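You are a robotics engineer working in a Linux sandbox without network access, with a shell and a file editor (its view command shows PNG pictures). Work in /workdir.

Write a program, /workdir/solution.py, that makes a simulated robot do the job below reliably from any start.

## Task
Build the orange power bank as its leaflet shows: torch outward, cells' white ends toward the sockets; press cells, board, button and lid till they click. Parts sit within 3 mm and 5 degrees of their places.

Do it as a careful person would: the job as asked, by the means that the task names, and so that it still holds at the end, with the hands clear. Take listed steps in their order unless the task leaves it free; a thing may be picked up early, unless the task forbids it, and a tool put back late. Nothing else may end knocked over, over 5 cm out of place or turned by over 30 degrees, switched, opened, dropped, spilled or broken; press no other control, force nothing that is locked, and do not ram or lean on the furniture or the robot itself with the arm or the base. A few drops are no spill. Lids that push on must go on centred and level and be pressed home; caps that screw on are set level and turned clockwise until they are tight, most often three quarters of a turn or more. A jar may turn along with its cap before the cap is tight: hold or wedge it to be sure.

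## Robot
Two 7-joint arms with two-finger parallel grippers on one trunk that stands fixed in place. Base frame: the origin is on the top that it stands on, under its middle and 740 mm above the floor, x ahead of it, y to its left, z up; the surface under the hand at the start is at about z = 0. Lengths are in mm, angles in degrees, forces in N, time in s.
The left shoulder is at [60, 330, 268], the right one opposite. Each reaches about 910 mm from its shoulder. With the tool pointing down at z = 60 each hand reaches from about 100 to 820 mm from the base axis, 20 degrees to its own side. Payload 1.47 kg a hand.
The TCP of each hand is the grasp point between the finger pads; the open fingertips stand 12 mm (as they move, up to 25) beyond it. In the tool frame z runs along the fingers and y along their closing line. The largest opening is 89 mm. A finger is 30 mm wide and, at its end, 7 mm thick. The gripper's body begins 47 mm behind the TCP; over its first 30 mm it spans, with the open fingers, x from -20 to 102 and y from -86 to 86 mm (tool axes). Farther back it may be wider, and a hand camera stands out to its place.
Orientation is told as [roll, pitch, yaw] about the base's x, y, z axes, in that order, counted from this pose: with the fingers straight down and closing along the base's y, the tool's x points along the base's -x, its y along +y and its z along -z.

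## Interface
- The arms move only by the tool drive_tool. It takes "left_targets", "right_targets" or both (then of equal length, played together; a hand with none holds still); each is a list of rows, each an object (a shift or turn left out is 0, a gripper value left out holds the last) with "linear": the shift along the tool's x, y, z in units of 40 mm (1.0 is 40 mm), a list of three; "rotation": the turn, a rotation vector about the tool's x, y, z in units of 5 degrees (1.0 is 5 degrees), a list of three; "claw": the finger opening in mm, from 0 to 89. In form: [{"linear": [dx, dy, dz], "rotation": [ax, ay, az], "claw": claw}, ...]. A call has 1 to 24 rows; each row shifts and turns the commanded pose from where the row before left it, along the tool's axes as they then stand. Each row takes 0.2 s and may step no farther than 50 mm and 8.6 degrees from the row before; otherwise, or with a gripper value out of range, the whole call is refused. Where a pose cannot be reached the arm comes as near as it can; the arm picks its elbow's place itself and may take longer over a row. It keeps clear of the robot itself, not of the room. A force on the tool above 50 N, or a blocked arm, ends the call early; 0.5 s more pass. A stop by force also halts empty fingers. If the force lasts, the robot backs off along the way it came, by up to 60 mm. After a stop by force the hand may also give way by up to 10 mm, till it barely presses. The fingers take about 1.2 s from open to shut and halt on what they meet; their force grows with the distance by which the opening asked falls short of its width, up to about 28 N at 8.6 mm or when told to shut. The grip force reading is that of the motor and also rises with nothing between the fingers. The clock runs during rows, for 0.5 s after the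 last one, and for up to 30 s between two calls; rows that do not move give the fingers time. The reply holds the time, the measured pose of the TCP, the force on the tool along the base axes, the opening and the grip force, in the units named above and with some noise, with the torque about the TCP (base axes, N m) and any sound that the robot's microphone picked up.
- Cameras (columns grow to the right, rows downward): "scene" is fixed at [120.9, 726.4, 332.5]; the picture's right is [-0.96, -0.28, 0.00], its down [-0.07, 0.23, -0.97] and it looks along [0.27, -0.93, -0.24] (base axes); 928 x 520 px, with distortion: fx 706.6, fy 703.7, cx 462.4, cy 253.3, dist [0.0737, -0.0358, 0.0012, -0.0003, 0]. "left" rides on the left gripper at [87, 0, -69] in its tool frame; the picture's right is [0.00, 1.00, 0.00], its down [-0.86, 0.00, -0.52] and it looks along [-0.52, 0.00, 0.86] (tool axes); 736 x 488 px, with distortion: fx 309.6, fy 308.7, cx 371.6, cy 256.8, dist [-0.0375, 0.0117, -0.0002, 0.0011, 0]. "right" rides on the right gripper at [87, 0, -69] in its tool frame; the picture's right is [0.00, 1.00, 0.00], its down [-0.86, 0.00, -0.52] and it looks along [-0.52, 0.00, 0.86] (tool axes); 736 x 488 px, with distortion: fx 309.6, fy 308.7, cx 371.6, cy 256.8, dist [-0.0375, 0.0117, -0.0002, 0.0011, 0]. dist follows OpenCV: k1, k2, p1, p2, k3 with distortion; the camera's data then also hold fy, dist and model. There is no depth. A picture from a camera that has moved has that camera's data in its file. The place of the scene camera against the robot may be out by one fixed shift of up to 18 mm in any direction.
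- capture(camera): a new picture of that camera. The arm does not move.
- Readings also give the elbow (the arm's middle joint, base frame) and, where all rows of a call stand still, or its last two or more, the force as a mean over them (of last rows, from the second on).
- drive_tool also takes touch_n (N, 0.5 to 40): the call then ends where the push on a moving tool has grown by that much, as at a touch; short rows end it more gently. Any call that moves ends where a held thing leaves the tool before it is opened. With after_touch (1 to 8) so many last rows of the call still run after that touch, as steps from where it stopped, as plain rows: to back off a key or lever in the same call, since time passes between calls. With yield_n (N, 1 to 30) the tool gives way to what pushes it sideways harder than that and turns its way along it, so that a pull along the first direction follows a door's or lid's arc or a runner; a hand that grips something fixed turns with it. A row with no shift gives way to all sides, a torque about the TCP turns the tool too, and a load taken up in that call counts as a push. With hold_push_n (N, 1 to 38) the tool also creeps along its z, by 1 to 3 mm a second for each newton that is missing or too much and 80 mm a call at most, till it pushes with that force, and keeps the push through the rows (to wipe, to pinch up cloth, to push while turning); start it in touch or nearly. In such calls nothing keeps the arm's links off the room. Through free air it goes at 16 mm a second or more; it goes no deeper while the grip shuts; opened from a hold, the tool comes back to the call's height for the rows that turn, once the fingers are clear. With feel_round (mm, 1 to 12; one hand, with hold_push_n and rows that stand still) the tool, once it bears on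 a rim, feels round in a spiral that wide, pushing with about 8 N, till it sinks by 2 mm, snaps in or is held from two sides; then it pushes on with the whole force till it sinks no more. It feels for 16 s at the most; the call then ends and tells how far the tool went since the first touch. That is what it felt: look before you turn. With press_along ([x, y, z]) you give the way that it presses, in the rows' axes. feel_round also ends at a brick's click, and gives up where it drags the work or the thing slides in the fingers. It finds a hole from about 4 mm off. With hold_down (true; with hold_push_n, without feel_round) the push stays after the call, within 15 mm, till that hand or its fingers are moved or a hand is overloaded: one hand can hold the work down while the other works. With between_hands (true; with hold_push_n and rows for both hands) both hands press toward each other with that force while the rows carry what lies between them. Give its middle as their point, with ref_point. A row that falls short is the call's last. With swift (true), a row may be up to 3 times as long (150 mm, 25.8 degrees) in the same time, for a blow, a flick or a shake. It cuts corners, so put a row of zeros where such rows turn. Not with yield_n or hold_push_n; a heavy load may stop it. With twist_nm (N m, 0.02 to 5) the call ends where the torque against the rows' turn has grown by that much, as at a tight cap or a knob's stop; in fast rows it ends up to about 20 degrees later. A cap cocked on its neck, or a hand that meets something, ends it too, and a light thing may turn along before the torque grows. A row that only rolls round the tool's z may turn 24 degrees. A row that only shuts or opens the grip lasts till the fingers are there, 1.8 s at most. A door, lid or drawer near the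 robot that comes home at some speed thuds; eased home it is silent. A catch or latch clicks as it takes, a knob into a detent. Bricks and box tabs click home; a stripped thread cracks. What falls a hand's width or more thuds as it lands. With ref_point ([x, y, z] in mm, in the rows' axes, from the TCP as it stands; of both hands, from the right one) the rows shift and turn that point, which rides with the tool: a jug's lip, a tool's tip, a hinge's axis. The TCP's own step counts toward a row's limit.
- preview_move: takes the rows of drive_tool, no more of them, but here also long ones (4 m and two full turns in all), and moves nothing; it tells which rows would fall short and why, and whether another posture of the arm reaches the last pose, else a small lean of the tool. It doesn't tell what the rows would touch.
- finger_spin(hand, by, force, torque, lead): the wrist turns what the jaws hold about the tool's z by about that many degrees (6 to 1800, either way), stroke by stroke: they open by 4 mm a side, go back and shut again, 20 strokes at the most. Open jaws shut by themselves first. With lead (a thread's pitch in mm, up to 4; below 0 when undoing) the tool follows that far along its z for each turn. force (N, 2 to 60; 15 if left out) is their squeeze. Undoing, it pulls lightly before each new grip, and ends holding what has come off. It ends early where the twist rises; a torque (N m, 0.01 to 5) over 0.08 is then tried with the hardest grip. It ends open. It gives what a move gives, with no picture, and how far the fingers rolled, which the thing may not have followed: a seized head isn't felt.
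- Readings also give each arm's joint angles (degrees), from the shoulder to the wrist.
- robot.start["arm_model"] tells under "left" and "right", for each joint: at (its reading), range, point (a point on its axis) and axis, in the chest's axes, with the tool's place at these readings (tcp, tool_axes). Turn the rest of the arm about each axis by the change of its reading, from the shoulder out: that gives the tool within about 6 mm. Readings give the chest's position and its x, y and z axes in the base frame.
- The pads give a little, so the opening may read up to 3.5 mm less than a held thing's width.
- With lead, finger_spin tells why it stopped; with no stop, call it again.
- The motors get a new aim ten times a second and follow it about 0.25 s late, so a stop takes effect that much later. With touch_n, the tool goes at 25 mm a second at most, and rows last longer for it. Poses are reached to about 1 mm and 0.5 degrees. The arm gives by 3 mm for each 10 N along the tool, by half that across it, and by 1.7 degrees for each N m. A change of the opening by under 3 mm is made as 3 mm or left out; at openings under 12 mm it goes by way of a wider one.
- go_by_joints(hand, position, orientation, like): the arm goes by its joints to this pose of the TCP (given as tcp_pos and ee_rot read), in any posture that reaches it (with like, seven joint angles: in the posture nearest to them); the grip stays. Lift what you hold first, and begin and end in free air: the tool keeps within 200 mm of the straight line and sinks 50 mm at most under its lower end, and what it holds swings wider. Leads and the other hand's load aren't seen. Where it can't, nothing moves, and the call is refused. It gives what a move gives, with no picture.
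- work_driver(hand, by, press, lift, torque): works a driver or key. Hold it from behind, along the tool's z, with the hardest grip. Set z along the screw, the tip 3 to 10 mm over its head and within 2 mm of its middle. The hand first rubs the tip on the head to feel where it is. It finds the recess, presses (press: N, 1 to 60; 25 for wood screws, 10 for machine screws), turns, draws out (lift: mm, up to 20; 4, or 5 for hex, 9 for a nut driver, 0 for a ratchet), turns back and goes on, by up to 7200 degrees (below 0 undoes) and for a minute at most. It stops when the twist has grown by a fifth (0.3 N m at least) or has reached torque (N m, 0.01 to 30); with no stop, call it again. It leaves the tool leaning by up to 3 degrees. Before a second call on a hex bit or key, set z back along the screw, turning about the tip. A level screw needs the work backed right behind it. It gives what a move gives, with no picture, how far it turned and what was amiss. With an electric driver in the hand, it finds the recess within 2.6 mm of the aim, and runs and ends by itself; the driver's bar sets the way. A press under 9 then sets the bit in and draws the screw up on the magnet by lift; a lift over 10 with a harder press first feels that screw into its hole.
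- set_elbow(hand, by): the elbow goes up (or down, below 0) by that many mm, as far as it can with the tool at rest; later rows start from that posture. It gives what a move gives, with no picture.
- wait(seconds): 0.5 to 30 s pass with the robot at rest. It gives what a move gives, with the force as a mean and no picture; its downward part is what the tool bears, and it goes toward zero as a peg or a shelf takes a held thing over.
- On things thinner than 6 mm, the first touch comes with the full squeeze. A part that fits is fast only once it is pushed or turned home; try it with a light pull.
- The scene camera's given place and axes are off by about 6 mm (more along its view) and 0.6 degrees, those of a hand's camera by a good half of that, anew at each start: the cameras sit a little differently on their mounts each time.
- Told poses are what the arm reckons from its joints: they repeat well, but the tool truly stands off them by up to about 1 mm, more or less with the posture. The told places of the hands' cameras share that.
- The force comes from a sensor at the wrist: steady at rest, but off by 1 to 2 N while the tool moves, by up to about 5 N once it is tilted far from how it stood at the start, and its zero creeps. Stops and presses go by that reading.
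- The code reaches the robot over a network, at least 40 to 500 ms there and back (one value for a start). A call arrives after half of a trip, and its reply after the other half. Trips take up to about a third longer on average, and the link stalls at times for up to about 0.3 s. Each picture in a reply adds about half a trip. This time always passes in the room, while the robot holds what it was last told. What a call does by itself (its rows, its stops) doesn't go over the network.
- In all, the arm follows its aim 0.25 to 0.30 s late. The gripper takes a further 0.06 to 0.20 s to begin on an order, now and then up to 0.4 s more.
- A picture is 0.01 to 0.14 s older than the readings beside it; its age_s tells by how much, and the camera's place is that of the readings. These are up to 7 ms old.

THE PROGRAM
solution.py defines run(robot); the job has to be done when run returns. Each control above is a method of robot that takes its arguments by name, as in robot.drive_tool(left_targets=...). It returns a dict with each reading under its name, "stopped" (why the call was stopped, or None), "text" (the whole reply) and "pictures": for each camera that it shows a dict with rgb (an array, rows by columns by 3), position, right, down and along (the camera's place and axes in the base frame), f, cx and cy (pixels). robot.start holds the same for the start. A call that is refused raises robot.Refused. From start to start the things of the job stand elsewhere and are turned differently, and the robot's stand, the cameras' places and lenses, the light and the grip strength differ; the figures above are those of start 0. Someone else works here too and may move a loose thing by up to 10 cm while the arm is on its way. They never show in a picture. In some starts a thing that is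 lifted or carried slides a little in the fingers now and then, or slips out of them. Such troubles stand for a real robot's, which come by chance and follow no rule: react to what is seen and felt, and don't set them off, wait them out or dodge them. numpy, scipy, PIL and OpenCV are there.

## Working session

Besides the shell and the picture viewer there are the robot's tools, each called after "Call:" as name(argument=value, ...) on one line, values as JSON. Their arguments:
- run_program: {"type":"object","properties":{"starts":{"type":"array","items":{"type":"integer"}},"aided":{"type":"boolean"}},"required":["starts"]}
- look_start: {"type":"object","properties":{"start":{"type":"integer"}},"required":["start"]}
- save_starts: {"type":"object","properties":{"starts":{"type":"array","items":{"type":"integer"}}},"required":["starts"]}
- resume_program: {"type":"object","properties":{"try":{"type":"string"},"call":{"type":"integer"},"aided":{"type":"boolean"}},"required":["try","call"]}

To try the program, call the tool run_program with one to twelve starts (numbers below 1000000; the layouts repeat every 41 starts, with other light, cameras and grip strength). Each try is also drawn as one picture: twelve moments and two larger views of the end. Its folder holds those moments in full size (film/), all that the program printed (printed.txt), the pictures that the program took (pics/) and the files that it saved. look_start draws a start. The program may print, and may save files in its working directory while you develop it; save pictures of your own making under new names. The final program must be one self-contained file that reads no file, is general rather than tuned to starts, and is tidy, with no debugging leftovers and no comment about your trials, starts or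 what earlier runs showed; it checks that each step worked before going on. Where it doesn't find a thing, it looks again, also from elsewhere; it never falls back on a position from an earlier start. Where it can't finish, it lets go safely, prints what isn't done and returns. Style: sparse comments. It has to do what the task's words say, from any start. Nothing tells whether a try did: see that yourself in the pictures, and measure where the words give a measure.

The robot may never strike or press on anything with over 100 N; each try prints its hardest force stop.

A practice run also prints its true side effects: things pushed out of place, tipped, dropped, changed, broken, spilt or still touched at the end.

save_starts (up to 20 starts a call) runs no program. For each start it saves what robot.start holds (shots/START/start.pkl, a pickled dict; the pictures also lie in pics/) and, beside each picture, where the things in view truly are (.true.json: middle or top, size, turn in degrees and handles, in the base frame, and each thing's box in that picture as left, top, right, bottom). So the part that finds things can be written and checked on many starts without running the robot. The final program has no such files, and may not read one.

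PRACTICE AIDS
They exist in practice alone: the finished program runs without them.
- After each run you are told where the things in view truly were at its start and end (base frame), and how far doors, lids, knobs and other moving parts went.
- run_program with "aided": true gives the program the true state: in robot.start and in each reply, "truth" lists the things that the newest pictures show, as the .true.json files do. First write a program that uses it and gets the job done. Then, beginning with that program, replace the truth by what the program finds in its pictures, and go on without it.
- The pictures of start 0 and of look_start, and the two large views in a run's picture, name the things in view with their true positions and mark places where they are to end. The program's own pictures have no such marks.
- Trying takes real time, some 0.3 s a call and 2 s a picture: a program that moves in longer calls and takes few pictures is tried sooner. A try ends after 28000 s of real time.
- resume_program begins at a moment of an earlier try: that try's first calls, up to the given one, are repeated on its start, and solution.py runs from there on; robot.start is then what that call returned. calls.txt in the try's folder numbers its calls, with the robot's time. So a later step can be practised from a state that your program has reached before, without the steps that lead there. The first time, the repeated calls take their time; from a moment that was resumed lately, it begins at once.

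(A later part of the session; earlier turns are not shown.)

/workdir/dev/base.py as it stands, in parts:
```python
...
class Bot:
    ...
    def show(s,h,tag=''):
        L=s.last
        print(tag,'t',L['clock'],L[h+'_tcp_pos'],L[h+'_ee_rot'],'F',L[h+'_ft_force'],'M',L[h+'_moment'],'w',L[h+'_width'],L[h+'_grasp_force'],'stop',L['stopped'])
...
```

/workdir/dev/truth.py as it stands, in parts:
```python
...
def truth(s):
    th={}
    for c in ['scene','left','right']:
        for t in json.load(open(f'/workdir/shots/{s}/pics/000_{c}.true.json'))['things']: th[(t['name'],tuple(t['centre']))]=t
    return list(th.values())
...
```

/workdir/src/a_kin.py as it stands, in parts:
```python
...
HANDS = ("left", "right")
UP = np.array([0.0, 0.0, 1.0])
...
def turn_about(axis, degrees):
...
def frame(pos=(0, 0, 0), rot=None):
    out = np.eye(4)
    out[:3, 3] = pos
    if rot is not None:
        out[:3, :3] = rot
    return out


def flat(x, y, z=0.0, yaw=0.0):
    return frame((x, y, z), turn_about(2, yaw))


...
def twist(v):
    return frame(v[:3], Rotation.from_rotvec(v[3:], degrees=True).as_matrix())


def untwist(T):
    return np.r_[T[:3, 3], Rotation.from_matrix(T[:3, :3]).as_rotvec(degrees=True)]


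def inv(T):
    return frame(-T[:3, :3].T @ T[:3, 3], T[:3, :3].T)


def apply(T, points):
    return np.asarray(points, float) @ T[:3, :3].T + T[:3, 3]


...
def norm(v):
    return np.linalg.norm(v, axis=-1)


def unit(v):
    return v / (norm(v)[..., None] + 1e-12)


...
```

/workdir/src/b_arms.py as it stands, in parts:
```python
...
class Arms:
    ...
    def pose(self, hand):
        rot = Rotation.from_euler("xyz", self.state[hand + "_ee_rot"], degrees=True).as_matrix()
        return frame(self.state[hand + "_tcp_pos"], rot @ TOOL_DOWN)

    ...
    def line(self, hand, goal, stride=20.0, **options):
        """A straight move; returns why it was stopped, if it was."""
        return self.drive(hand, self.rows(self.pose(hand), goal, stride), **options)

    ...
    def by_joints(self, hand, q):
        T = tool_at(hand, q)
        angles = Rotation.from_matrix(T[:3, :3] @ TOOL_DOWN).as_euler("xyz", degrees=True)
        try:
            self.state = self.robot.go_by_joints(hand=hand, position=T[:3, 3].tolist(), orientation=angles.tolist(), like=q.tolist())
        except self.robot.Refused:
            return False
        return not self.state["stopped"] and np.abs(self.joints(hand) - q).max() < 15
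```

```bash
cd /workdir; cat > src/c_see.py <<'E'
# ---------------------------------------------------------------- shapes

class Solid:
    """A convex prism: an anticlockwise outline drawn out along one axis."""

    def __init__(self, outline, low, high, axis=2, paint="orange", smooth=False):
        outline, n = np.asarray(outline, float), len(outline)
        order = np.argsort([(axis + 1) % 3, (axis + 2) % 3, axis])
        side = unit(np.roll(outline, -1, 0) - outline)
        self.corners = np.vstack([np.c_[outline, np.full(n, h)] for h in (low, high)])[:, order]
        self.normals = np.vstack([np.c_[side[:, 1], -side[:, 0], np.zeros(n)], -UP, UP])[:, order]
        self.offsets = (self.corners @ self.normals.T).max(0)
        self.paint = paint
        self.edges = []
        for i in range(n):
            j = (i + 1) % n
            self.edges += [(i, j, i, n, False), (n + i, n + j, i, n + 1, False), (j, n + j, i, j, smooth)]


def box(x, y, z, paint="orange"):
    (x0, x1), (y0, y1) = sorted(x), sorted(y)
    return Solid([(x0, y0), (x1, y0), (x1, y1), (x0, y1)], min(z), max(z), 2, paint)


def drum(radius, span, axis, paint, centre=(0, 0), sides=24):
    a = np.linspace(0, 2 * np.pi, sides, endpoint=False)
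    return Solid(radius * np.c_[np.cos(a), np.sin(a)] + centre, *sorted(span), axis, paint, smooth=True)


def slab(u, v, cut, span, axis, paint, facets=1):
    """A rectangle with its corners cut or rounded, drawn out along an axis."""
    outline = []
    for k, centre in enumerate([(u[1] - cut, v[1] - cut), (u[0] + cut, v[1] - cut), (u[0] + cut, v[0] + cut), (u[1] - cut, v[0] + cut)]):
        a = np.radians(90 * k + np.linspace(0, 90, facets + 1))
        outline += list(centre + cut * np.c_[np.cos(a), np.sin(a)])
    return Solid(outline, *sorted(span), axis, paint, smooth=facets > 1)


class Shape:
    """Solids, with points along those of their edges that can show. Blinds only hide."""

    def __init__(self, solids, spacing=2.0, blinds=()):
        self.solids = solids
        every = list(solids) + list(blinds)
        self.normals = np.vstack([s.normals for s in every])
        self.offsets = np.concatenate([s.offsets for s in every])
        self.firsts = np.cumsum([0] + [len(s.offsets) for s in every[:-1]])
        self.corners = np.vstack([s.corners for s in solids])
        rows, base = [], 0
        for k, s in enumerate(solids):
            for a, b, f, g, smooth in s.edges:
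                count = max(1, int(round(norm(s.corners[a] - s.corners[b]) / spacing)))
                rows += [(base + a, base + b, self.firsts[k] + f, self.firsts[k] + g, smooth, k, (i + 0.5) / count) for i in range(count)]
            base += len(s.corners)
        rows = np.array(rows)
        a, b, f, g = rows[:, :4].astype(int).T
        points = self.corners[a] + rows[:, 6:] * (self.corners[b] - self.corners[a])
        beside = [self.holds(points + 0.08 * (p * self.normals[f] + q * self.normals[g])) for p, q in ((1, -1), (-1, 1), (1, 1))]
        keep = ~np.any(beside, 0)
        self.ends, self.share, self.points = np.c_[a, b][keep], rows[keep, 6:], points[keep]
        self.tangents = unit(self.corners[b] - self.corners[a])[keep]
        self.faces = np.stack([self.normals[f], self.normals[g]], 1)[keep]
        self.smooth = rows[keep, 4] > 0
        self.paints = np.array([s.paint for s in solids])[rows[keep, 5].astype(int)]

    def holds(self, points):
        return (np.maximum.reduceat(points @ self.normals.T - self.offsets, self.firsts, 1) < 0).any(1)

    def hides(self, eye, points, margin=-0.05):
        """Whether the shape, grown by the margin, stands between the eye and each point."""
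        out = (points @ self.normals.T - self.offsets - margin).astype(np.float32)
        rate = ((eye - points) @ self.normals.T).astype(np.float32)
        rate[rate == 0] = 1e-6
        t = -out / rate
        enter = np.maximum.reduceat(np.where(rate < 0, t, 0), self.firsts, 1)
        leave = np.minimum.reduceat(np.where(rate > 0, t, 1), self.firsts, 1)
        return (enter < leave).any(1)


# ---------------------------------------------------------------- cameras

NOMINAL_MOUNT = frame((86.8, 0, -68.8), turn_about(1, -31.15) @ turn_about(2, 90))


class Shot:
    """A hand camera's picture, with the tool's pose and opening as it was taken."""

    def __init__(self, picture, tcp, opening, mount):
        self.rgb = np.asarray(picture["rgb"], np.float32)
        axes = Rotation.from_matrix(np.array([picture[k] for k in ("right", "down", "along")], float).T).as_matrix()
        self.tool = frame(tcp, axes @ NOMINAL_MOUNT[:3, :3].T)
        self.camera = self.tool @ mount
        self.opening = opening
        self.focal = np.array([picture["f"], picture.get("fy", picture["f"])], float)
        self.centre = np.array([picture["cx"], picture["cy"]], float)
        self.dist = np.array(picture.get("dist", np.zeros(5)), float)
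        self.size = np.array(self.rgb.shape[1::-1])
        self.blinds = []

    def pixels(self, points):
        c = (points - self.camera[:3, 3]) @ self.camera[:3, :3]
        x, y = np.moveaxis(np.clip(c[..., :2] / np.maximum(c[..., 2:], 1), -2.5, 2.5), -1, 0)
        k1, k2, p1, p2, k3 = self.dist
        r = np.minimum(x * x + y * y, 3)
        gain = 1 + r * (k1 + r * (k2 + r * k3))
        return np.stack([x * gain + 2 * p1 * x * y + p2 * (r + 2 * x * x),
                         y * gain + p1 * (r + 2 * y * y) + 2 * p2 * x * y], -1) * self.focal + self.centre

    def colours(self, uv):
        grid = uv.reshape(len(uv), -1, 2).astype(np.float32)
        return cv2.remap(self.rgb, grid, None, cv2.INTER_LINEAR, borderMode=cv2.BORDER_REPLICATE).reshape(uv.shape[:-1] + (3,))

    def shows(self, points, margin=1.0):
        uv = self.pixels(points)
        seen = ((uv > 4) & (uv < self.size - 5)).all(1)
        for shape, pose in self.blinds:
            back = inv(pose)
            seen[seen] = ~shape.hides(apply(back, self.camera[:3, 3]), apply(back, points[seen]), margin)
        return seen


def visible_edges(shot, shape, pose):
    """Indices of the edge points in view, their pixels, outward normals and whether they are on an outline."""
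    eye = apply(inv(pose), shot.camera[:3, 3])
    sight = unit(eye - shape.points)
    facing = (shape.faces * sight[:, None]).sum(2)
    rim = facing.min(1) <= 0
    index = np.flatnonzero((facing.max(1) > 0) & (rim | ~shape.smooth) & (np.abs((sight * shape.tangents).sum(1)) < 0.95))
    index = index[~shape.hides(eye, shape.points[index])]
    index = index[shot.shows(apply(pose, shape.points[index]))]
    points = shape.points[index]
    uv = shot.pixels(apply(pose, points))
    normal = unit(shot.pixels(apply(pose, points + 0.1 * shape.tangents[index])) - uv)[:, ::-1] * [1, -1]
    outward = shot.pixels(apply(pose, points + 0.05 * shape.faces[index].sum(1))) - uv
    return index, uv, normal * np.where((normal * outward).sum(1) < 0, -1, 1)[:, None], rim[index]


def profiles(shot, uv, normal, reach):
    """Colours across each edge point, every half pixel, smoothed along the edge."""
    steps = np.arange(-reach, reach + 0.1, 0.5)
    along = normal[:, None, None, ::-1] * [1, -1] * np.arange(-1.5, 2)[:, None]
    return steps, shot.colours(uv[:, None, None] + steps[:, None, None] * normal[:, None, None] + along).mean(2)


def peaks(steps, slope):
    left, mid, right = slope[:, :-2], slope[:, 1:-1], slope[:, 2:]
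    top = (mid > left) & (mid >= right)
    return steps[1:-1] + top * 0.25 * (left - right) / np.minimum(left - 2 * mid + right, -1e-9), top
E
cat > dev/lib.py <<'E'
import pickle,glob,json,sys,time
for f in ('a_kin','c_see'): exec(open(f'/workdir/src/{f}.py').read())
np.set_printoptions(precision=2,suppress=True,linewidth=200)
def load(f,mount=None):
    p=pickle.load(open(f,'rb')); s=p['state']
    h=min(HANDS,key=lambda h:norm(np.array(s[h+'_tcp_pos'])-p['position']))
    sh=Shot(p,s[h+'_tcp_pos'],s[h+'_width'],NOMINAL_MOUNT if mount is None else mount); sh.hand=h; sh.name=f; sh.state=s
    return sh
def ortho(shot,T,x,y,z,res):
    a,b=np.meshgrid(np.arange(x[0],x[1],res)+res/2,np.arange(y[1],y[0],-res)-res/2)
    uv=shot.pixels(apply(T,np.stack([a,b,a*0+z],-1))).astype('f4')
    return np.clip(cv2.remap(shot.rgb,uv,None,cv2.INTER_CUBIC),0,255).astype('u1')
def save(f,im): cv2.imwrite(f,np.ascontiguousarray(im[...,::-1]))
def grid(im,x,y,res,step=10):
    im=np.ascontiguousarray(im)
    for v in np.arange(np.ceil(x[0]/step)*step,x[1],step):
        c=int((v-x[0])/res); cv2.line(im,(c,0),(c,8),(255,255,0)); cv2.putText(im,'%d'%v,(c-8,22),0,.4,(255,255,0))
        for w in np.arange(np.ceil(y[0]/step)*step,y[1],step): cv2.circle(im,(c,int((y[1]-w)/res)),1,(255,255,0),-1)
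    for w in np.arange(np.ceil(y[0]/step)*step,y[1],step):
        r=int((y[1]-w)/res); cv2.line(im,(0,r),(8,r),(255,255,0)); cv2.putText(im,'%d'%w,(10,r+4),0,.4,(255,255,0))
    return im
def overlay(shot,items,sc=3,crop=None,gam=1.0):
    pts=[]
    for shape,pose in items:
        i,uv,n,rim=visible_edges(shot,shape,pose); pts.append(uv)
    al=np.vstack(pts)
    if crop is None: crop=np.r_[np.maximum(al.min(0)-15,0),np.minimum(al.max(0)+15,shot.size)].astype(int)
    x0,y0,x1,y1=crop
    im=cv2.resize((255*(shot.rgb[y0:y1,x0:x1]/255)**gam).astype('u1'),None,fx=sc,fy=sc,interpolation=cv2.INTER_CUBIC)
    for k,uv in enumerate(pts):
        for u in uv: cv2.circle(im,tuple((((u-[x0,y0]+.5)*sc-.5)*16).astype(int).tolist()),14,[(0,255,0),(255,0,255),(255,255,0),(0,255,255)][k%4],-1,cv2.LINE_AA,4)
    return im
def montage(ims,W=1560):
    rows=[];cur=[]
    for im in ims:
        if cur and sum(i.shape[1] for i in cur)+im.shape[1]>W: rows.append(cur);cur=[]
        cur.append(im)
    rows.append(cur); R=[]
    for r in rows:
        h=max(i.shape[0] for i in r); R.append(np.hstack([cv2.copyMakeBorder(i,0,h-i.shape[0],0,2,0) for i in r]))
    w=max(r.shape[1] for r in R)
    return np.vstack([cv2.copyMakeBorder(r,0,2,0,w-r.shape[1],0) for r in R])
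E
cat > dev/bundle.py <<'E'
# generic offline bundle: x -> for each view (shape, pose, camera)
def measure(shot,shape,pose,reach,sig,kind=None):
    i,uv,n,rim=visible_edges(shot,shape,pose)
    if kind in('outline','dark'):
        eye=apply(inv(pose),shot.camera[:3,3]); P=shape.points[i]
        side=unit(np.cross(P-eye,shape.tangents[i])); side*=np.sign((side*shape.faces[i].sum(1)).sum(1))[:,None]
        far=eye+3*(P+0.7*side-eye)
        k=rim&~shape.hides(eye,far); i,uv,n=i[k],uv[k],n[k]
    st,C=profiles(shot,uv,n,reach)
    D=C[:,2:]-C[:,:-2]
    if kind=='dark': g=np.maximum(D.sum(2),0)/1.7
    elif kind=='outline': g=np.maximum(D[...,2]-D[...,0],0)
    else: g=norm(D)
    at,top=peaks(st[1:-1],g); s=g[:,1:-1]/(C[:,2:-2].mean(2)+30); s=top*s**2/(s**2+.1**2)
    w=s*np.exp(-at**2/2/sig**2); W=w.sum(1); d=(w*at).sum(1)/(W+1e-9)
    return i,uv+d[:,None]*n,n,W/(W+.3)
def bundle(x,sigma,build,shots,kinds,schedule,log=True):
    x0=x.copy()
    for reach,sig in schedule:
        V=build(x,True); M=[]
        for shot,(shape,pose,cam,blinds),kind in zip(shots,V,kinds):
            shot.camera=cam; shot.blinds=blinds
            i,t,n,w=measure(shot,shape,pose,reach,sig,kind); M.append((shape.ends[i],shape.share[i],t,n,np.sqrt(w)))
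        def res(x):
            out=[]
            for shot,(corners,pose,cam,_),(e,sh,t,n,w) in zip(shots,build(x,False),M):
                shot.camera=cam; P=corners[e[:,0]]*(1-sh)+corners[e[:,1]]*sh
                out.append(w*((shot.pixels(apply(pose,P))-t)*n).sum(1))
            return np.concatenate(out)
        r=res(x); J=np.stack([(res(x+1e-3*np.eye(len(x))[k])-r)/1e-3 for k in range(len(x))],1)
        H=J.T@J/9+np.diag(1/sigma**2); dx=-np.linalg.solve(H,J.T@r/9+(x-x0)/sigma**2); x=x+dx
        W=np.concatenate([m[4] for m in M])**2
        if log: print(reach,sig,'n',len(r),'w %.2f'%W.mean(),'rms %.3f'%np.sqrt(((r+J@dx)**2).sum()/W.sum()),'step %.2f'%np.abs(dx).max(),flush=True)
    for shot,(shape,pose,cam,blinds) in zip(shots,build(x,True)): shot.camera=cam; shot.blinds=blinds
    return x,np.sqrt(np.diag(np.linalg.inv(H)))
def tip_of(w): return np.sqrt(55**2-(w/2-9)**2)-30.04
FP=dict(padx=15,padz=1,padlen=38,platex=16,platelen=40,pady=2,platey=7,ribx=8,riby=13,ribz=17,gap=0,tip=0,padr=2,plater=3,arm=0,mid=0)
def finger_solids(w,p=FP):
    L=55+p['arm']; t=np.sqrt(L**2-(w/2-9-p['mid'])**2)-L+24.96+p['tip']; h=w/2+p['gap']; S=[];B=[]
    for s in(-1,1):
        S+=[slab((t-p['padz']-p['padlen'],t-p['padz']),(-p['padx'],p['padx']),p['padr'],(s*h,s*(h+p['pady'])),1,'dark',3),
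            slab((t-p['platelen'],t),(-p['platex'],p['platex']),p['plater'],(s*(h+p['pady']),s*(h+p['platey'])),1,'dark',3),
            box((-p['ribx'],p['ribx']),(s*(h+p['platey']),s*(h+p['riby'])),(t-p['ribz'],t-60),'dark')]
        B+=[box((-20,18.5),(s*(h+3),s*(h+30)),(t-38,t-80)),box((-20,18.5),(s*(h-1),s*(h+45)),(t-46,t-80))]
    return S,B
_F={}
def fingers(w):
    w=round(w,1)
    if w not in _F: S,B=finger_solids(w); _F[w]=Shape(S,1.5,B)
    return _F[w]
E
cat > dev/f1.py <<'E'
exec(open('dev/lib.py').read()); exec(open('dev/bundle.py').read())
tr=[t for t in json.load(open('runs/010_start13/truth.json')) if 'shell' in t['name']][0]
shots=[load(f'runs/010_start13/cal_left_{k}.pkl') for k in range(15)]
S=[box((-94,94),(s*21,s*23),(0,12)) for s in(-1,1)]; sh=Shape(S,3,[box((-92,92),(-22,22),(0,8))])
T0=flat(*tr['centre'][:2],0,tr['yaw'])
def build(x,full):
    return [(sh if full else sh.corners,T0@twist(x[:6]),s.tool@NOMINAL_MOUNT@twist(x[6:12]),[(fingers(89),s.tool)]) for s in shots]
x,e=bundle(np.zeros(12),np.array([3,3,1,.01,.01,2,5,5,9,.5,.5,.5]),build,shots,['outline']*15,[(16,8),(12,6),(8,4),(6,2),(5,1.5),(4,1),(4,1),(4,.8)])
print(x,e)
T=T0@twist(x[:6])
ims=[grid(ortho(shots[k],T,(-100,100),(-27,27),z,.13),(-100,100),(-27,27),.13) for k,z in ((6,11),(12,11),(12,2))]
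save('/tmp/a.png',montage(ims))
E
time python3 dev/f1.py
```

```text
16 8 n 2105 w 0.77 rms 1.874 step 1.93
12 6 n 2115 w 0.77 rms 1.173 step 1.37
8 4 n 2112 w 0.77 rms 0.717 step 0.68
6 2 n 2107 w 0.75 rms 0.542 step 0.35
5 1.5 n 2111 w 0.74 rms 0.511 step 0.06
4 1 n 2113 w 0.72 rms 0.443 step 0.11
4 1 n 2113 w 0.72 rms 0.438 step 0.04
4 0.8 n 2113 w 0.71 rms 0.394 step 0.09
[ 0.25 -0.23  0.07 -0.   -0.   -0.19 -2.42 -1.88  1.61  0.02 -0.16 -0.07] [0.19 0.04 0.29 0.01 0.01 0.24 0.28 0.25 0.29 0.08 0.1  0.22]
real	0m1.342s
user	0m1.195s
sys	0m0.236s
```

View /tmp/a.png

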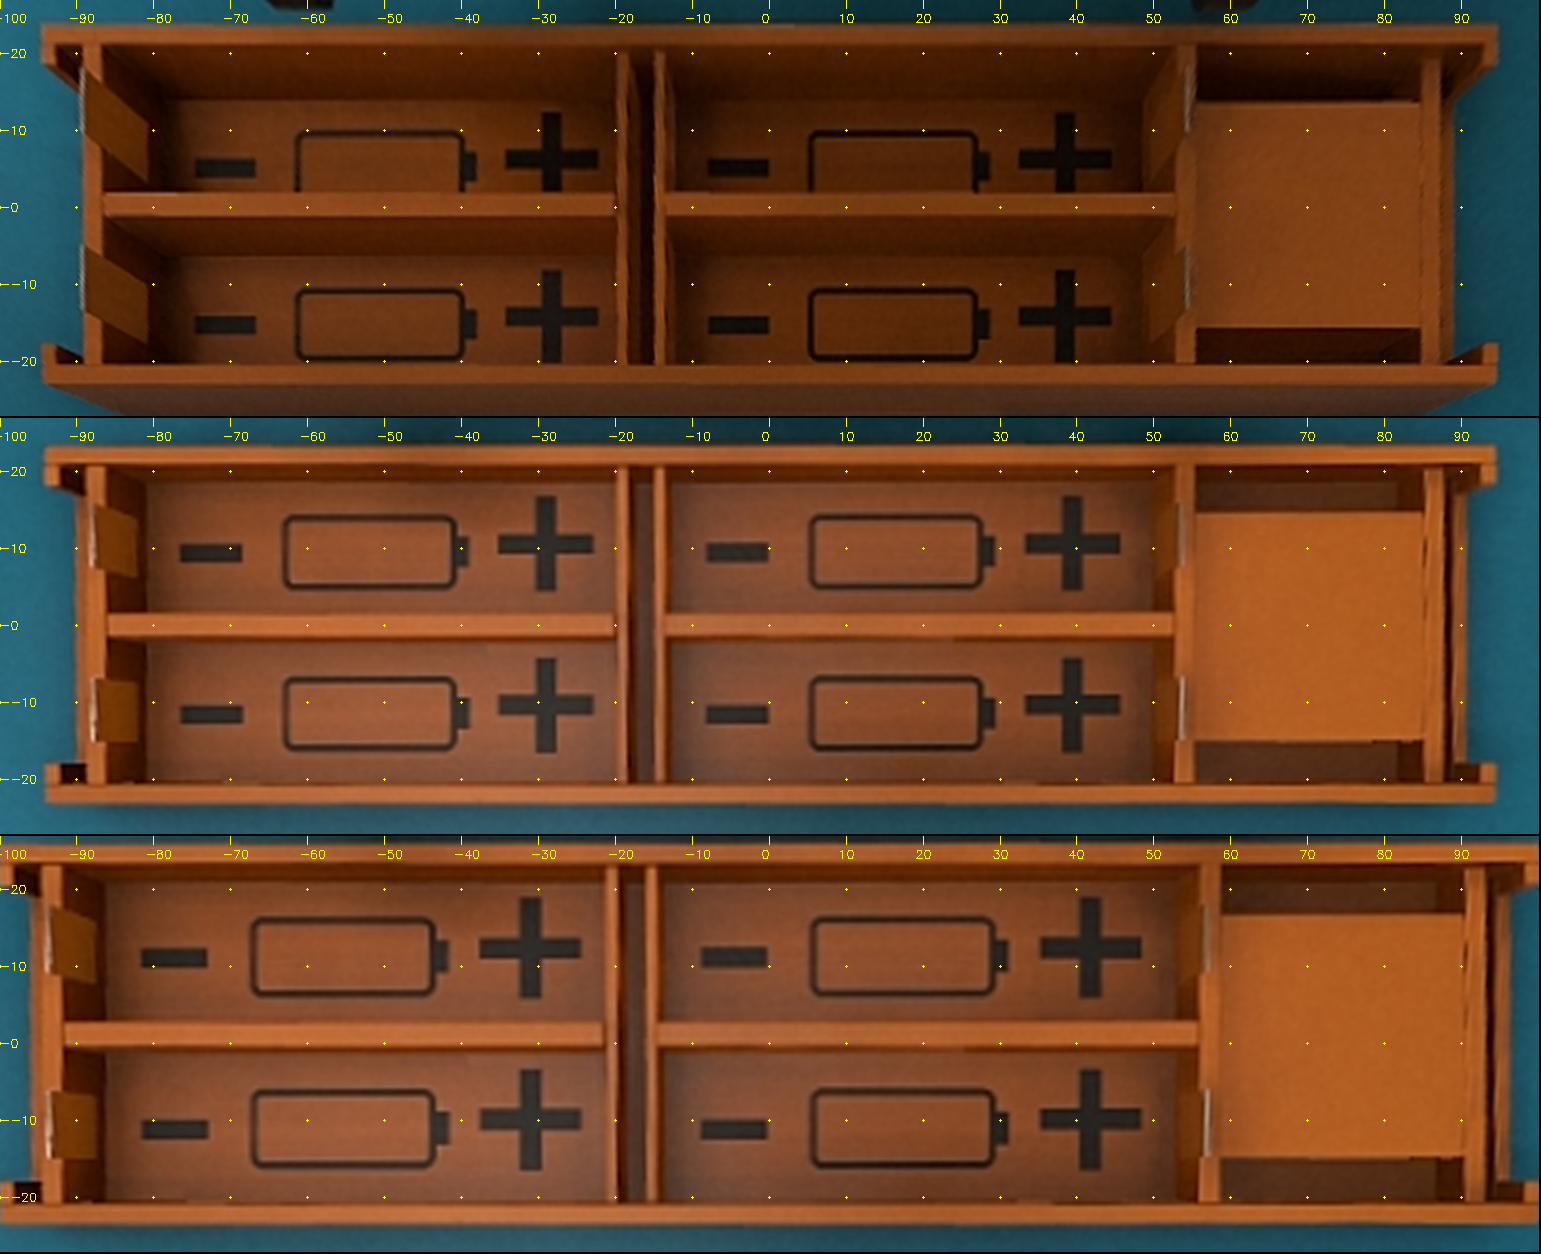

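```bash
cd /workdir; cat > dev/f2.py <<'E'
exec(open('dev/lib.py').read()); exec(open('dev/bundle.py').read())
P=dict(L=94,W=23,Wi=21,H=12,postx=92.3,posty=18,sill=5,floor=2,a0=-88.3,a1=-86.3,ah=11,b0=-19.7,b1=-18.3,c0=-14.8,c1=-13.4,bh=11,d0=53,d1=55.3,dh=11,e0=85.3,e1=87.5,eh=8,cy=1.3,ch=11,pedy=15.3,pedh=7,
 px1=-30.7,px2=41.7,py=11.2,pl=6.5,pw=1.3,mx1=-77.2,mx2=-4.7,ml=4.2,f=0)
def solids(p):
    g=type('o',(),p); S=[box((-g.L,g.L),(-g.Wi,g.Wi),(0,g.floor))]
    for s in(-1,1):
        S+=[box((-g.L,g.L),(s*g.Wi,s*g.W),(0,g.H)),box((s*g.postx,s*g.L),(-g.Wi,g.Wi),(0,g.sill))]
        S+=[box((t*g.postx,t*g.L),(s*g.posty,s*g.Wi),(0,g.H)) for t in(-1,1)]
    for x,h in(((g.a0,g.a1),g.ah),((g.b0,g.b1),g.bh),((g.c0,g.c1),g.bh),((g.d0,g.d1),g.dh),((g.e0,g.e1),g.eh)): S.append(box(x,(-g.Wi,g.Wi),(0,h)))
    for x in((g.a1,g.b0),(g.c1,g.d0)): S.append(box(x,(-g.cy,g.cy),(0,g.ch)))
    S.append(box((g.d1,g.e0),(-g.pedy,g.pedy),(0,g.pedh)))
    z=(g.floor-1,g.floor+.12)
    for y in(-g.py,g.py):
        for x in(g.px1,g.px2): S+=[box((x-g.pl,x+g.pl),(y-g.pw,y+g.pw),z),box((x-g.pw,x+g.pw),(y-g.pl,y+g.pl),z)]
        for x in(g.mx1,g.mx2): S+=[box((x-g.ml,x+g.ml),(y-g.pw,y+g.pw),z)]
    return S
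TABS=[box(x,(s*6,s*16),(4,16)) for x in((-86.4,-85.6),(52.2,53.2)) for s in(-1,1)]
sh=Shape(solids(P),2.5,TABS)
def single(shot,T,mount):
    b=lambda x,full:[(sh if full else sh.corners,T@twist(x),shot.tool@mount,[(fingers(89),shot.tool)])]
    x,e=bundle(np.zeros(6),np.array([5,5,1,.01,.01,3]),b,[shot],['outline'],[(20,10),(12,6),(8,4),(6,2)],False)
    return T@twist(x)
if __name__=='__main__':
    groups=[];shots=[]
    for st,T1 in((13,None),(12,flat(212,-93,0,2)),(18,flat(287,-116,0,118))):
        tr=[t for t in json.load(open(f'runs/010_start{st}/truth.json')) if 'shell' in t['name']][0]; T0=flat(*tr['centre'][:2],0,tr['yaw'])
        for h in HANDS:
            for k in range(15):
                f=f'runs/010_start{st}/cal_{h}_{k}.pkl'
                if not glob.glob(f): continue
                s=load(f); s.blinds=[(fingers(89),s.tool)]
                def sc(T):
                    i,uv,n,rim=visible_edges(s,sh,T); c=s.colours(uv[None])[0]; return (c[:,0]>c[:,2]*1.3).mean()
                cand=[T0]+([T1] if T1 is not None else []); sco=[sc(T) for T in cand]; j=int(np.argmax(sco))
                print(st,h,k,np.array(sco),untwist(inv(cand[j])@single(s,cand[j],NOMINAL_MOUNT)))
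E
time python3 dev/f2.py
```

```text
13 left 0 [0.83] [ 1.09  2.57  2.44  0.   -0.   -0.2 ]
13 left 1 [0.88] [-0.98  2.44  1.41  0.   -0.   -0.14]
13 left 2 [0.91] [-2.19 -0.28  0.96  0.   -0.   -0.3 ]
13 left 3 [0.76] [-0.63 -3.2   2.35 -0.    0.   -0.19]
13 left 4 [0.87] [ 1.38 -2.88  1.58 -0.    0.   -0.21]
13 left 5 [0.85] [ 3.13  0.18  1.66 -0.   -0.   -0.25]
13 left 6 [0.87] [-2.86  0.54  2.42 -0.    0.   -0.26]
13 left 7 [0.86] [ 3.09 -1.1   2.52  0.   -0.   -0.22]
13 left 8 [0.86] [ 2.38  2.64  2.37  0.   -0.   -0.18]
13 left 9 [0.76] [-1.67 -3.02  2.44 -0.   -0.   -0.2 ]
13 left 10 [0.87] [-2.74  2.23  0.14  0.    0.   -0.25]
13 left 11 [0.8] [-0.1  -4.92  0.16  0.    0.   -0.31]
13 left 12 [0.85] [-2.67  1.56  1.71  0.    0.   -0.23]
13 left 13 [0.88] [ 3.34 -0.24  2.57  0.   -0.   -0.33]
13 left 14 [0.79] [-1.62 -2.67  1.83 -0.    0.   -0.19]
13 right 0 [0.97] [-0.14 -1.71  5.82 -0.    0.    0.11]
13 right 1 [1.] [-0.17 -2.03  3.76  0.   -0.    0.01]
13 right 2 [0.96] [ 1.56 -0.66  3.98  0.   -0.    0.15]
13 right 3 [1.] [-0.57  1.58  5.7   0.   -0.    0.11]
13 right 4 [1.] [ 2.69  0.25  1.84 -0.    0.   -0.02]
13 right 5 [0.91] [-1.63  1.07  5.01 -0.   -0.    0.26]
13 right 6 [1.] [ 0.85  0.37  2.72  0.   -0.   -0.04]
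13 right 7 [0.99] [ 3.52  0.04  3.43 -0.    0.    0.09]
13 right 8 [0.99] [-2.37 -1.54  7.69 -0.    0.    0.12]
13 right 9 [0.99] [ 1.44  1.57  7.72  0.   -0.    0.13]
13 right 10 [0.91] [ 0.17  0.28  2.12  0.   -0.    0.05]
13 right 11 [0.94] [ 0.11  1.21  2.17 -0.    0.   -0.05]
13 right 12 [0.99] [ 0.53 -0.72  8.52  0.    0.    0.18]
13 right 13 [1.] [ 1.3   4.44  4.   -0.    0.    0.23]
13 right 14 [0.99] [-0.65  1.59  8.16  0.    0.    0.17]
12 left 0 [0.29 0.8 ] [ 4.22 -1.32 -0.11 -0.   -0.    0.37]
12 left 1 [0.42 0.79] [ 3.1   3.6  -1.29 -0.   -0.    0.56]
12 left 2 [0.44 0.71] [-1.27  4.75 -0.9  -0.    0.    0.19]
12 left 3 [0.3  0.84] [-5.11  1.14  0.32  0.   -0.    0.41]
12 left 4 [0.32 0.84] [-3.08 -3.59 -0.23  0.    0.    0.71]
12 left 5 [0.28 0.85] [ 1.17 -4.85 -0.5  -0.    0.    0.56]
12 left 6 [0.42 0.74] [ 1.31  4.59 -1.74 -0.   -0.    0.42]
12 left 7 [0.32 0.83] [-1.37 -4.68 -0.27  0.    0.    0.7 ]
12 left 8 [0.28 0.81] [ 4.79 -1.13 -0.36 -0.   -0.    0.34]
12 left 9 [0.33 0.83] [-5.16  0.84 -0.39 -0.    0.    0.48]
12 left 10 [0.48 0.83] [ 1.37  5.1  -0.77 -0.   -0.    0.52]
12 left 11 [0.3 0.8] [-5.91 -1.32  0.    0.   -0.    0.55]
12 left 12 [0.37 0.73] [ 1.27  3.43 -2.05 -0.   -0.    0.54]
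12 left 13 [0.38 0.83] [-1.47 -4.99  1.18  0.    0.    0.79]
12 left 14 [0.29 0.83] [-3.92  1.03 -1.   -0.    0.    0.59]
12 right 0 [0.29 0.91] [-1.06  0.05 -0.03 -0.   -0.    0.82]
12 right 1 [0.34 0.84] [-1.44  0.34 -1.21 -0.    0.    0.94]
12 right 2 [0.33 0.84] [-1.81 -0.44 -1.2  -0.    0.    0.6 ]
12 right 3 [0.29 0.74] [-1.86 -1.78 -0.22  0.   -0.    0.76]
12 right 4 [0.38 0.87] [-0.11 -1.47 -0.41  0.    0.    0.85]
12 right 5 [0.4  0.86] [-0.01 -1.06 -0.77  0.    0.    0.97]
12 right 6 [0.33 0.83] [-0.92 -0.13 -1.53  0.   -0.    0.87]
12 right 7 [0.39 0.82] [-0.47 -1.55 -0.24  0.    0.    1.  ]
12 right 8 [0.27 0.88] [-0.7  -0.26 -0.27 -0.    0.    0.86]
12 right 9 [0.33 0.74] [-1.83 -1.66 -0.56  0.   -0.    0.76]
12 right 10 [0.34 0.83] [-1.36 -0.14 -0.89 -0.   -0.    0.78]
12 right 11 [0.31 0.84] [-0.59 -1.71 -0.3   0.   -0.    0.9 ]
12 right 12 [0.28 0.86] [-1.83 -0.57 -0.24 -0.   -0.    0.87]
12 right 13 [0.4  0.79] [-0.41 -1.39 -0.23  0.    0.    1.19]
12 right 14 [0.28 0.78] [-1.34 -1.57  0.06  0.    0.    0.87]
18 left 0 [0.94 0.77] [ 0.68 -0.1   1.36 -0.   -0.   -0.25]
18 left 1 [0.86 0.8 ] [ 1.27  0.93  0.82  0.   -0.   -0.16]
18 left 2 [0.88 0.79] [ 0.53  1.76  0.86  0.    0.   -0.24]
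18 left 3 [0.86 0.76] [-0.78  1.36  1.57 -0.    0.   -0.24]
18 left 4 [0.85 0.71] [-1.16  0.39  0.62 -0.    0.   -0.22]
18 left 5 [0.89 0.72] [-0.08 -0.35  0.79 -0.   -0.   -0.26]
18 left 6 [0.87 0.8 ] [ 0.69  1.17  0.91 -0.   -0.   -0.21]
18 left 7 [0.88 0.73] [-0.84  0.3   1.07  0.   -0.   -0.22]
18 left 8 [0.96 0.78] [ 1.57 -0.14  1.15 -0.   -0.   -0.26]
18 left 9 [0.88 0.79] [-1.38  1.36  1.3  -0.    0.   -0.23]
18 left 10 [0.87 0.8 ] [ 1.37  2.44 -0.02  0.   -0.   -0.18]
18 left 11 [0.82 0.66] [-2.17 -0.13 -0.17  0.    0.   -0.31]
18 left 12 [0.84 0.78] [ 0.96  1.28  0.72  0.   -0.   -0.14]
18 left 13 [0.87 0.82] [-0.58  0.01  1.19  0.   -0.   -0.35]
18 left 14 [0.86 0.75] [-0.7   1.28  1.39 -0.    0.   -0.19]
18 right 0 [0.77 0.71] [ 2.02 -2.56  0.56 -0.    0.    0.62]
18 right 1 [0.82 0.77] [ 3.3   0.53  0.02 -0.   -0.    0.62]
18 right 2 [0.85 0.8 ] [ 1.51  3.2   0.38 -0.    0.    0.72]
18 right 3 [0.78 0.74] [-1.54  2.69  0.54  0.   -0.    0.64]
18 right 4 [0.8  0.69] [-3.08 -0.25  0.16  0.    0.    0.62]
18 right 5 [0.85 0.67] [-1.05 -2.86 -0.03 -0.    0.    0.73]
18 right 6 [0.85 0.79] [ 2.95  2.12  0.63 -0.   -0.    0.68]
18 right 7 [0.83 0.66] [-2.76 -1.66  0.59  0.    0.    0.71]
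18 right 8 [0.8  0.74] [ 2.   -2.6   0.87 -0.    0.    0.62]
18 right 9 [0.77 0.78] [-3.56 -2.98  0.7   0.   -0.    4.63]
18 right 10 [0.85 0.79] [ 2.46  2.18 -0.5  -0.   -0.    0.7 ]
18 right 11 [0.77 0.65] [-3.01  0.17 -0.69  0.    0.    0.5 ]
18 right 12 [0.74 0.77] [ 2.69  2.55 -0.46 -0.    0.    0.62]
18 right 13 [0.85 0.85] [ 2.    1.55 -1.35 -0.   -0.   -2.83]
18 right 14 [0.76 0.76] [-0.51  2.53 -0.71 -0.   -0.    1.43]
real	0m3.909s
user	0m4.113s
sys	0m0.064s
```

```bash
cd /workdir; cat >> dev/bundle.py <<'E'
def sfm(P,free,sigP,make,shots,poses,kinds,schedule,sigpose,groups=None,sigf=1e-6,posegroup=None):
    """make(P,shot)->(solids,blinds,spacing); a pose per posegroup (applied in shape frame); focal per group"""
    P=dict(P); P0=dict(P); groups=groups or [0]*len(shots); ng=max(groups)+1; nf=len(free); fs=np.zeros(ng)
    posegroup=posegroup or list(range(len(shots))); npg=max(posegroup)+1
    for s in shots:
        if not hasattr(s,'f0'): s.f0=s.focal.copy()
    X=np.zeros((npg,6))
    for reach,sig in schedule:
        N=nf+ng+6*npg; H=np.zeros((N,N)); b=np.zeros(N); ss=sw=0; cache={}
        for v,s in enumerate(shots):
            key=getattr(s,'key',0)
            if key not in cache:
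                S,B,sp=make(P,s); sh=Shape(S,sp,B)
                cache[key]=sh,[np.vstack([q.corners for q in make({**P,k:P[k]+1e-3},s)[0]]) for k in free]
            sh,pert=cache[key]; g=groups[v]; pg=posegroup[v]; s.focal=s.f0*(1+fs[g]); T=poses[v]@twist(X[pg]); s.shape=sh; s.T=T
            i,t,n,w=measure(s,sh,T,reach,sig,kinds[v]); e,f=sh.ends[i],sh.share[i]; w=np.sqrt(w)
            R=lambda C,T:w*((s.pixels(apply(T,C[e[:,0]]*(1-f)+C[e[:,1]]*f))-t)*n).sum(1)
            r=R(sh.corners,T); J=[(R(C,T)-r)/1e-3 for C in pert]
            s.focal=s.f0*(1+fs[g]+1e-5); J.append((R(sh.corners,T)-r)/1e-5); s.focal=s.f0*(1+fs[g])
            J+=[(R(sh.corners,poses[v]@twist(X[pg]+1e-3*d))-r)/1e-3 for d in np.eye(6)]
            J=np.array(J).T; ix=np.r_[np.arange(nf),nf+g,nf+ng+6*pg+np.arange(6)]
            H[np.ix_(ix,ix)]+=J.T@J; b[ix]+=J.T@r; ss+=r@r; sw+=w@w
        sg=np.r_[np.ones(nf)*sigP,np.ones(ng)*sigf,np.tile(sigpose,npg)]; x=np.r_[[P[k]-P0[k] for k in free],fs,X.ravel()]
        H=H/2+np.diag(1/sg**2); dx=-np.linalg.solve(H,b/2+x/sg**2)
        for k,d in zip(free,dx): P[k]+=d
        fs+=dx[nf:nf+ng]; X+=dx[nf+ng:].reshape(-1,6)
        print(reach,sig,'rms %.3f'%np.sqrt(ss/sw),'sw %.0f'%sw,'step %.2f'%np.abs(dx).max(),flush=True)
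    e=np.sqrt(np.diag(np.linalg.inv(H)))
    print(', '.join('%s=%.2f(%.2f)'%(k,P[k],q) for k,q in zip(free,e))); print('focal %',100*fs,100*e[nf:nf+ng])
    return P,[poses[v]@twist(X[posegroup[v]]) for v in range(len(shots))],X
E
cat > dev/f3.py <<'E'
__name__='x'; exec(open('dev/f2.py').read())
shots=[];poses=[];groups=[];g=0
for st in(13,12,18):
    tr=[t for t in json.load(open(f'runs/010_start{st}/truth.json')) if 'shell' in t['name']][0]; T0=flat(*tr['centre'][:2],0,tr['yaw'])
    if st==12: T0=flat(212,-93,0,2)
    for h in HANDS:
        for k in range(15):
            if st==18 and h=='right' and k in(9,13,14): continue
            s=load(f'runs/010_start{st}/cal_{h}_{k}.pkl'); s.blinds=[(fingers(89),s.tool)]
            shots.append(s); poses.append(single(s,T0,NOMINAL_MOUNT)); groups.append(g)
        g+=1
mk=lambda P,s:(solids(P),TABS,2.5)
_,poses,_=sfm(P,[],1,mk,shots,poses,[None]*len(shots),[(6,2),(5,1.5),(4,1.2),(4,1)],[3,3,3,1,1,1],groups)
free=[k for k in P if k not in('L','f')]
P,poses,_=sfm(P,free,1,mk,shots,poses,[None]*len(shots),[(5,1.5)]*3+[(4,1.2)]*4+[(4,1)]*4+[(4,.8)]*4,[3,3,3,1,1,1],groups,.01)
pickle.dump((P,[(s.name,s.tool,inv(T)@s.camera,g) for s,T,g in zip(shots,poses,groups)]),open('dev/shellfit.pkl','wb'))
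save('/tmp/a.png',montage([overlay(shots[k],[(shots[k].shape,poses[k])],2.6,gam=.7) for k in(6,12,7)]))
E
time python3 dev/f3.py
```

```text
6 2 rms 0.709 sw 50829 step 1.96
5 1.5 rms 0.662 sw 48415 step 0.86
4 1.2 rms 0.640 sw 46436 step 0.88
4 1 rms 0.605 sw 44795 step 0.75

focal % [-0.  0. -0. -0. -0. -0.] [0. 0. 0. 0. 0. 0.]
5 1.5 rms 0.627 sw 48705 step 2.82
5 1.5 rms 0.536 sw 49543 step 1.14
5 1.5 rms 0.497 sw 49708 step 0.56
4 1.2 rms 0.461 sw 48406 step 0.44
4 1.2 rms 0.442 sw 48458 step 0.30
4 1.2 rms 0.432 sw 48448 step 0.24
4 1.2 rms 0.428 sw 48417 step 0.22
4 1 rms 0.402 sw 47019 step 0.68
4 1 rms 0.396 sw 47025 step 0.51
4 1 rms 0.393 sw 47004 step 0.30
4 1 rms 0.392 sw 46921 step 0.20
4 0.8 rms 0.358 sw 45626 step 0.75
4 0.8 rms 0.349 sw 45623 step 0.49
4 0.8 rms 0.344 sw 45495 step 0.41
4 0.8 rms 0.342 sw 45490 step 0.36
W=23.22(0.01), Wi=20.77(0.01), H=11.40(0.04), postx=92.21(0.03), posty=18.13(0.03), sill=5.25(0.06), floor=2.19(0.05), a0=-88.74(0.06), a1=-86.18(0.07), ah=11.37(0.09), b0=-20.07(0.04), b1=-18.59(0.04), c0=-15.19(0.04), c1=-13.70(0.04), bh=10.02(0.06), d0=52.52(0.04), d1=55.03(0.04), dh=11.22(0.08), e0=86.18(0.04), e1=86.16(0.06), eh=8.96(0.09), cy=1.49(0.01), ch=11.40(0.04), pedy=14.98(0.02), pedh=9.13(0.05), px1=-31.13(0.04), px2=41.48(0.03), py=11.27(0.02), pl=6.58(0.03), pw=1.30(0.01), mx1=-77.31(0.06), mx2=-4.69(0.06), ml=4.28(0.04)
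focal % [ 0.12  2.21  0.06  0.13  0.11 -0.02] [0.28 0.32 0.29 0.29 0.28 0.31]
real	0m24.082s
user	0m41.044s
sys	0m0.460s
```

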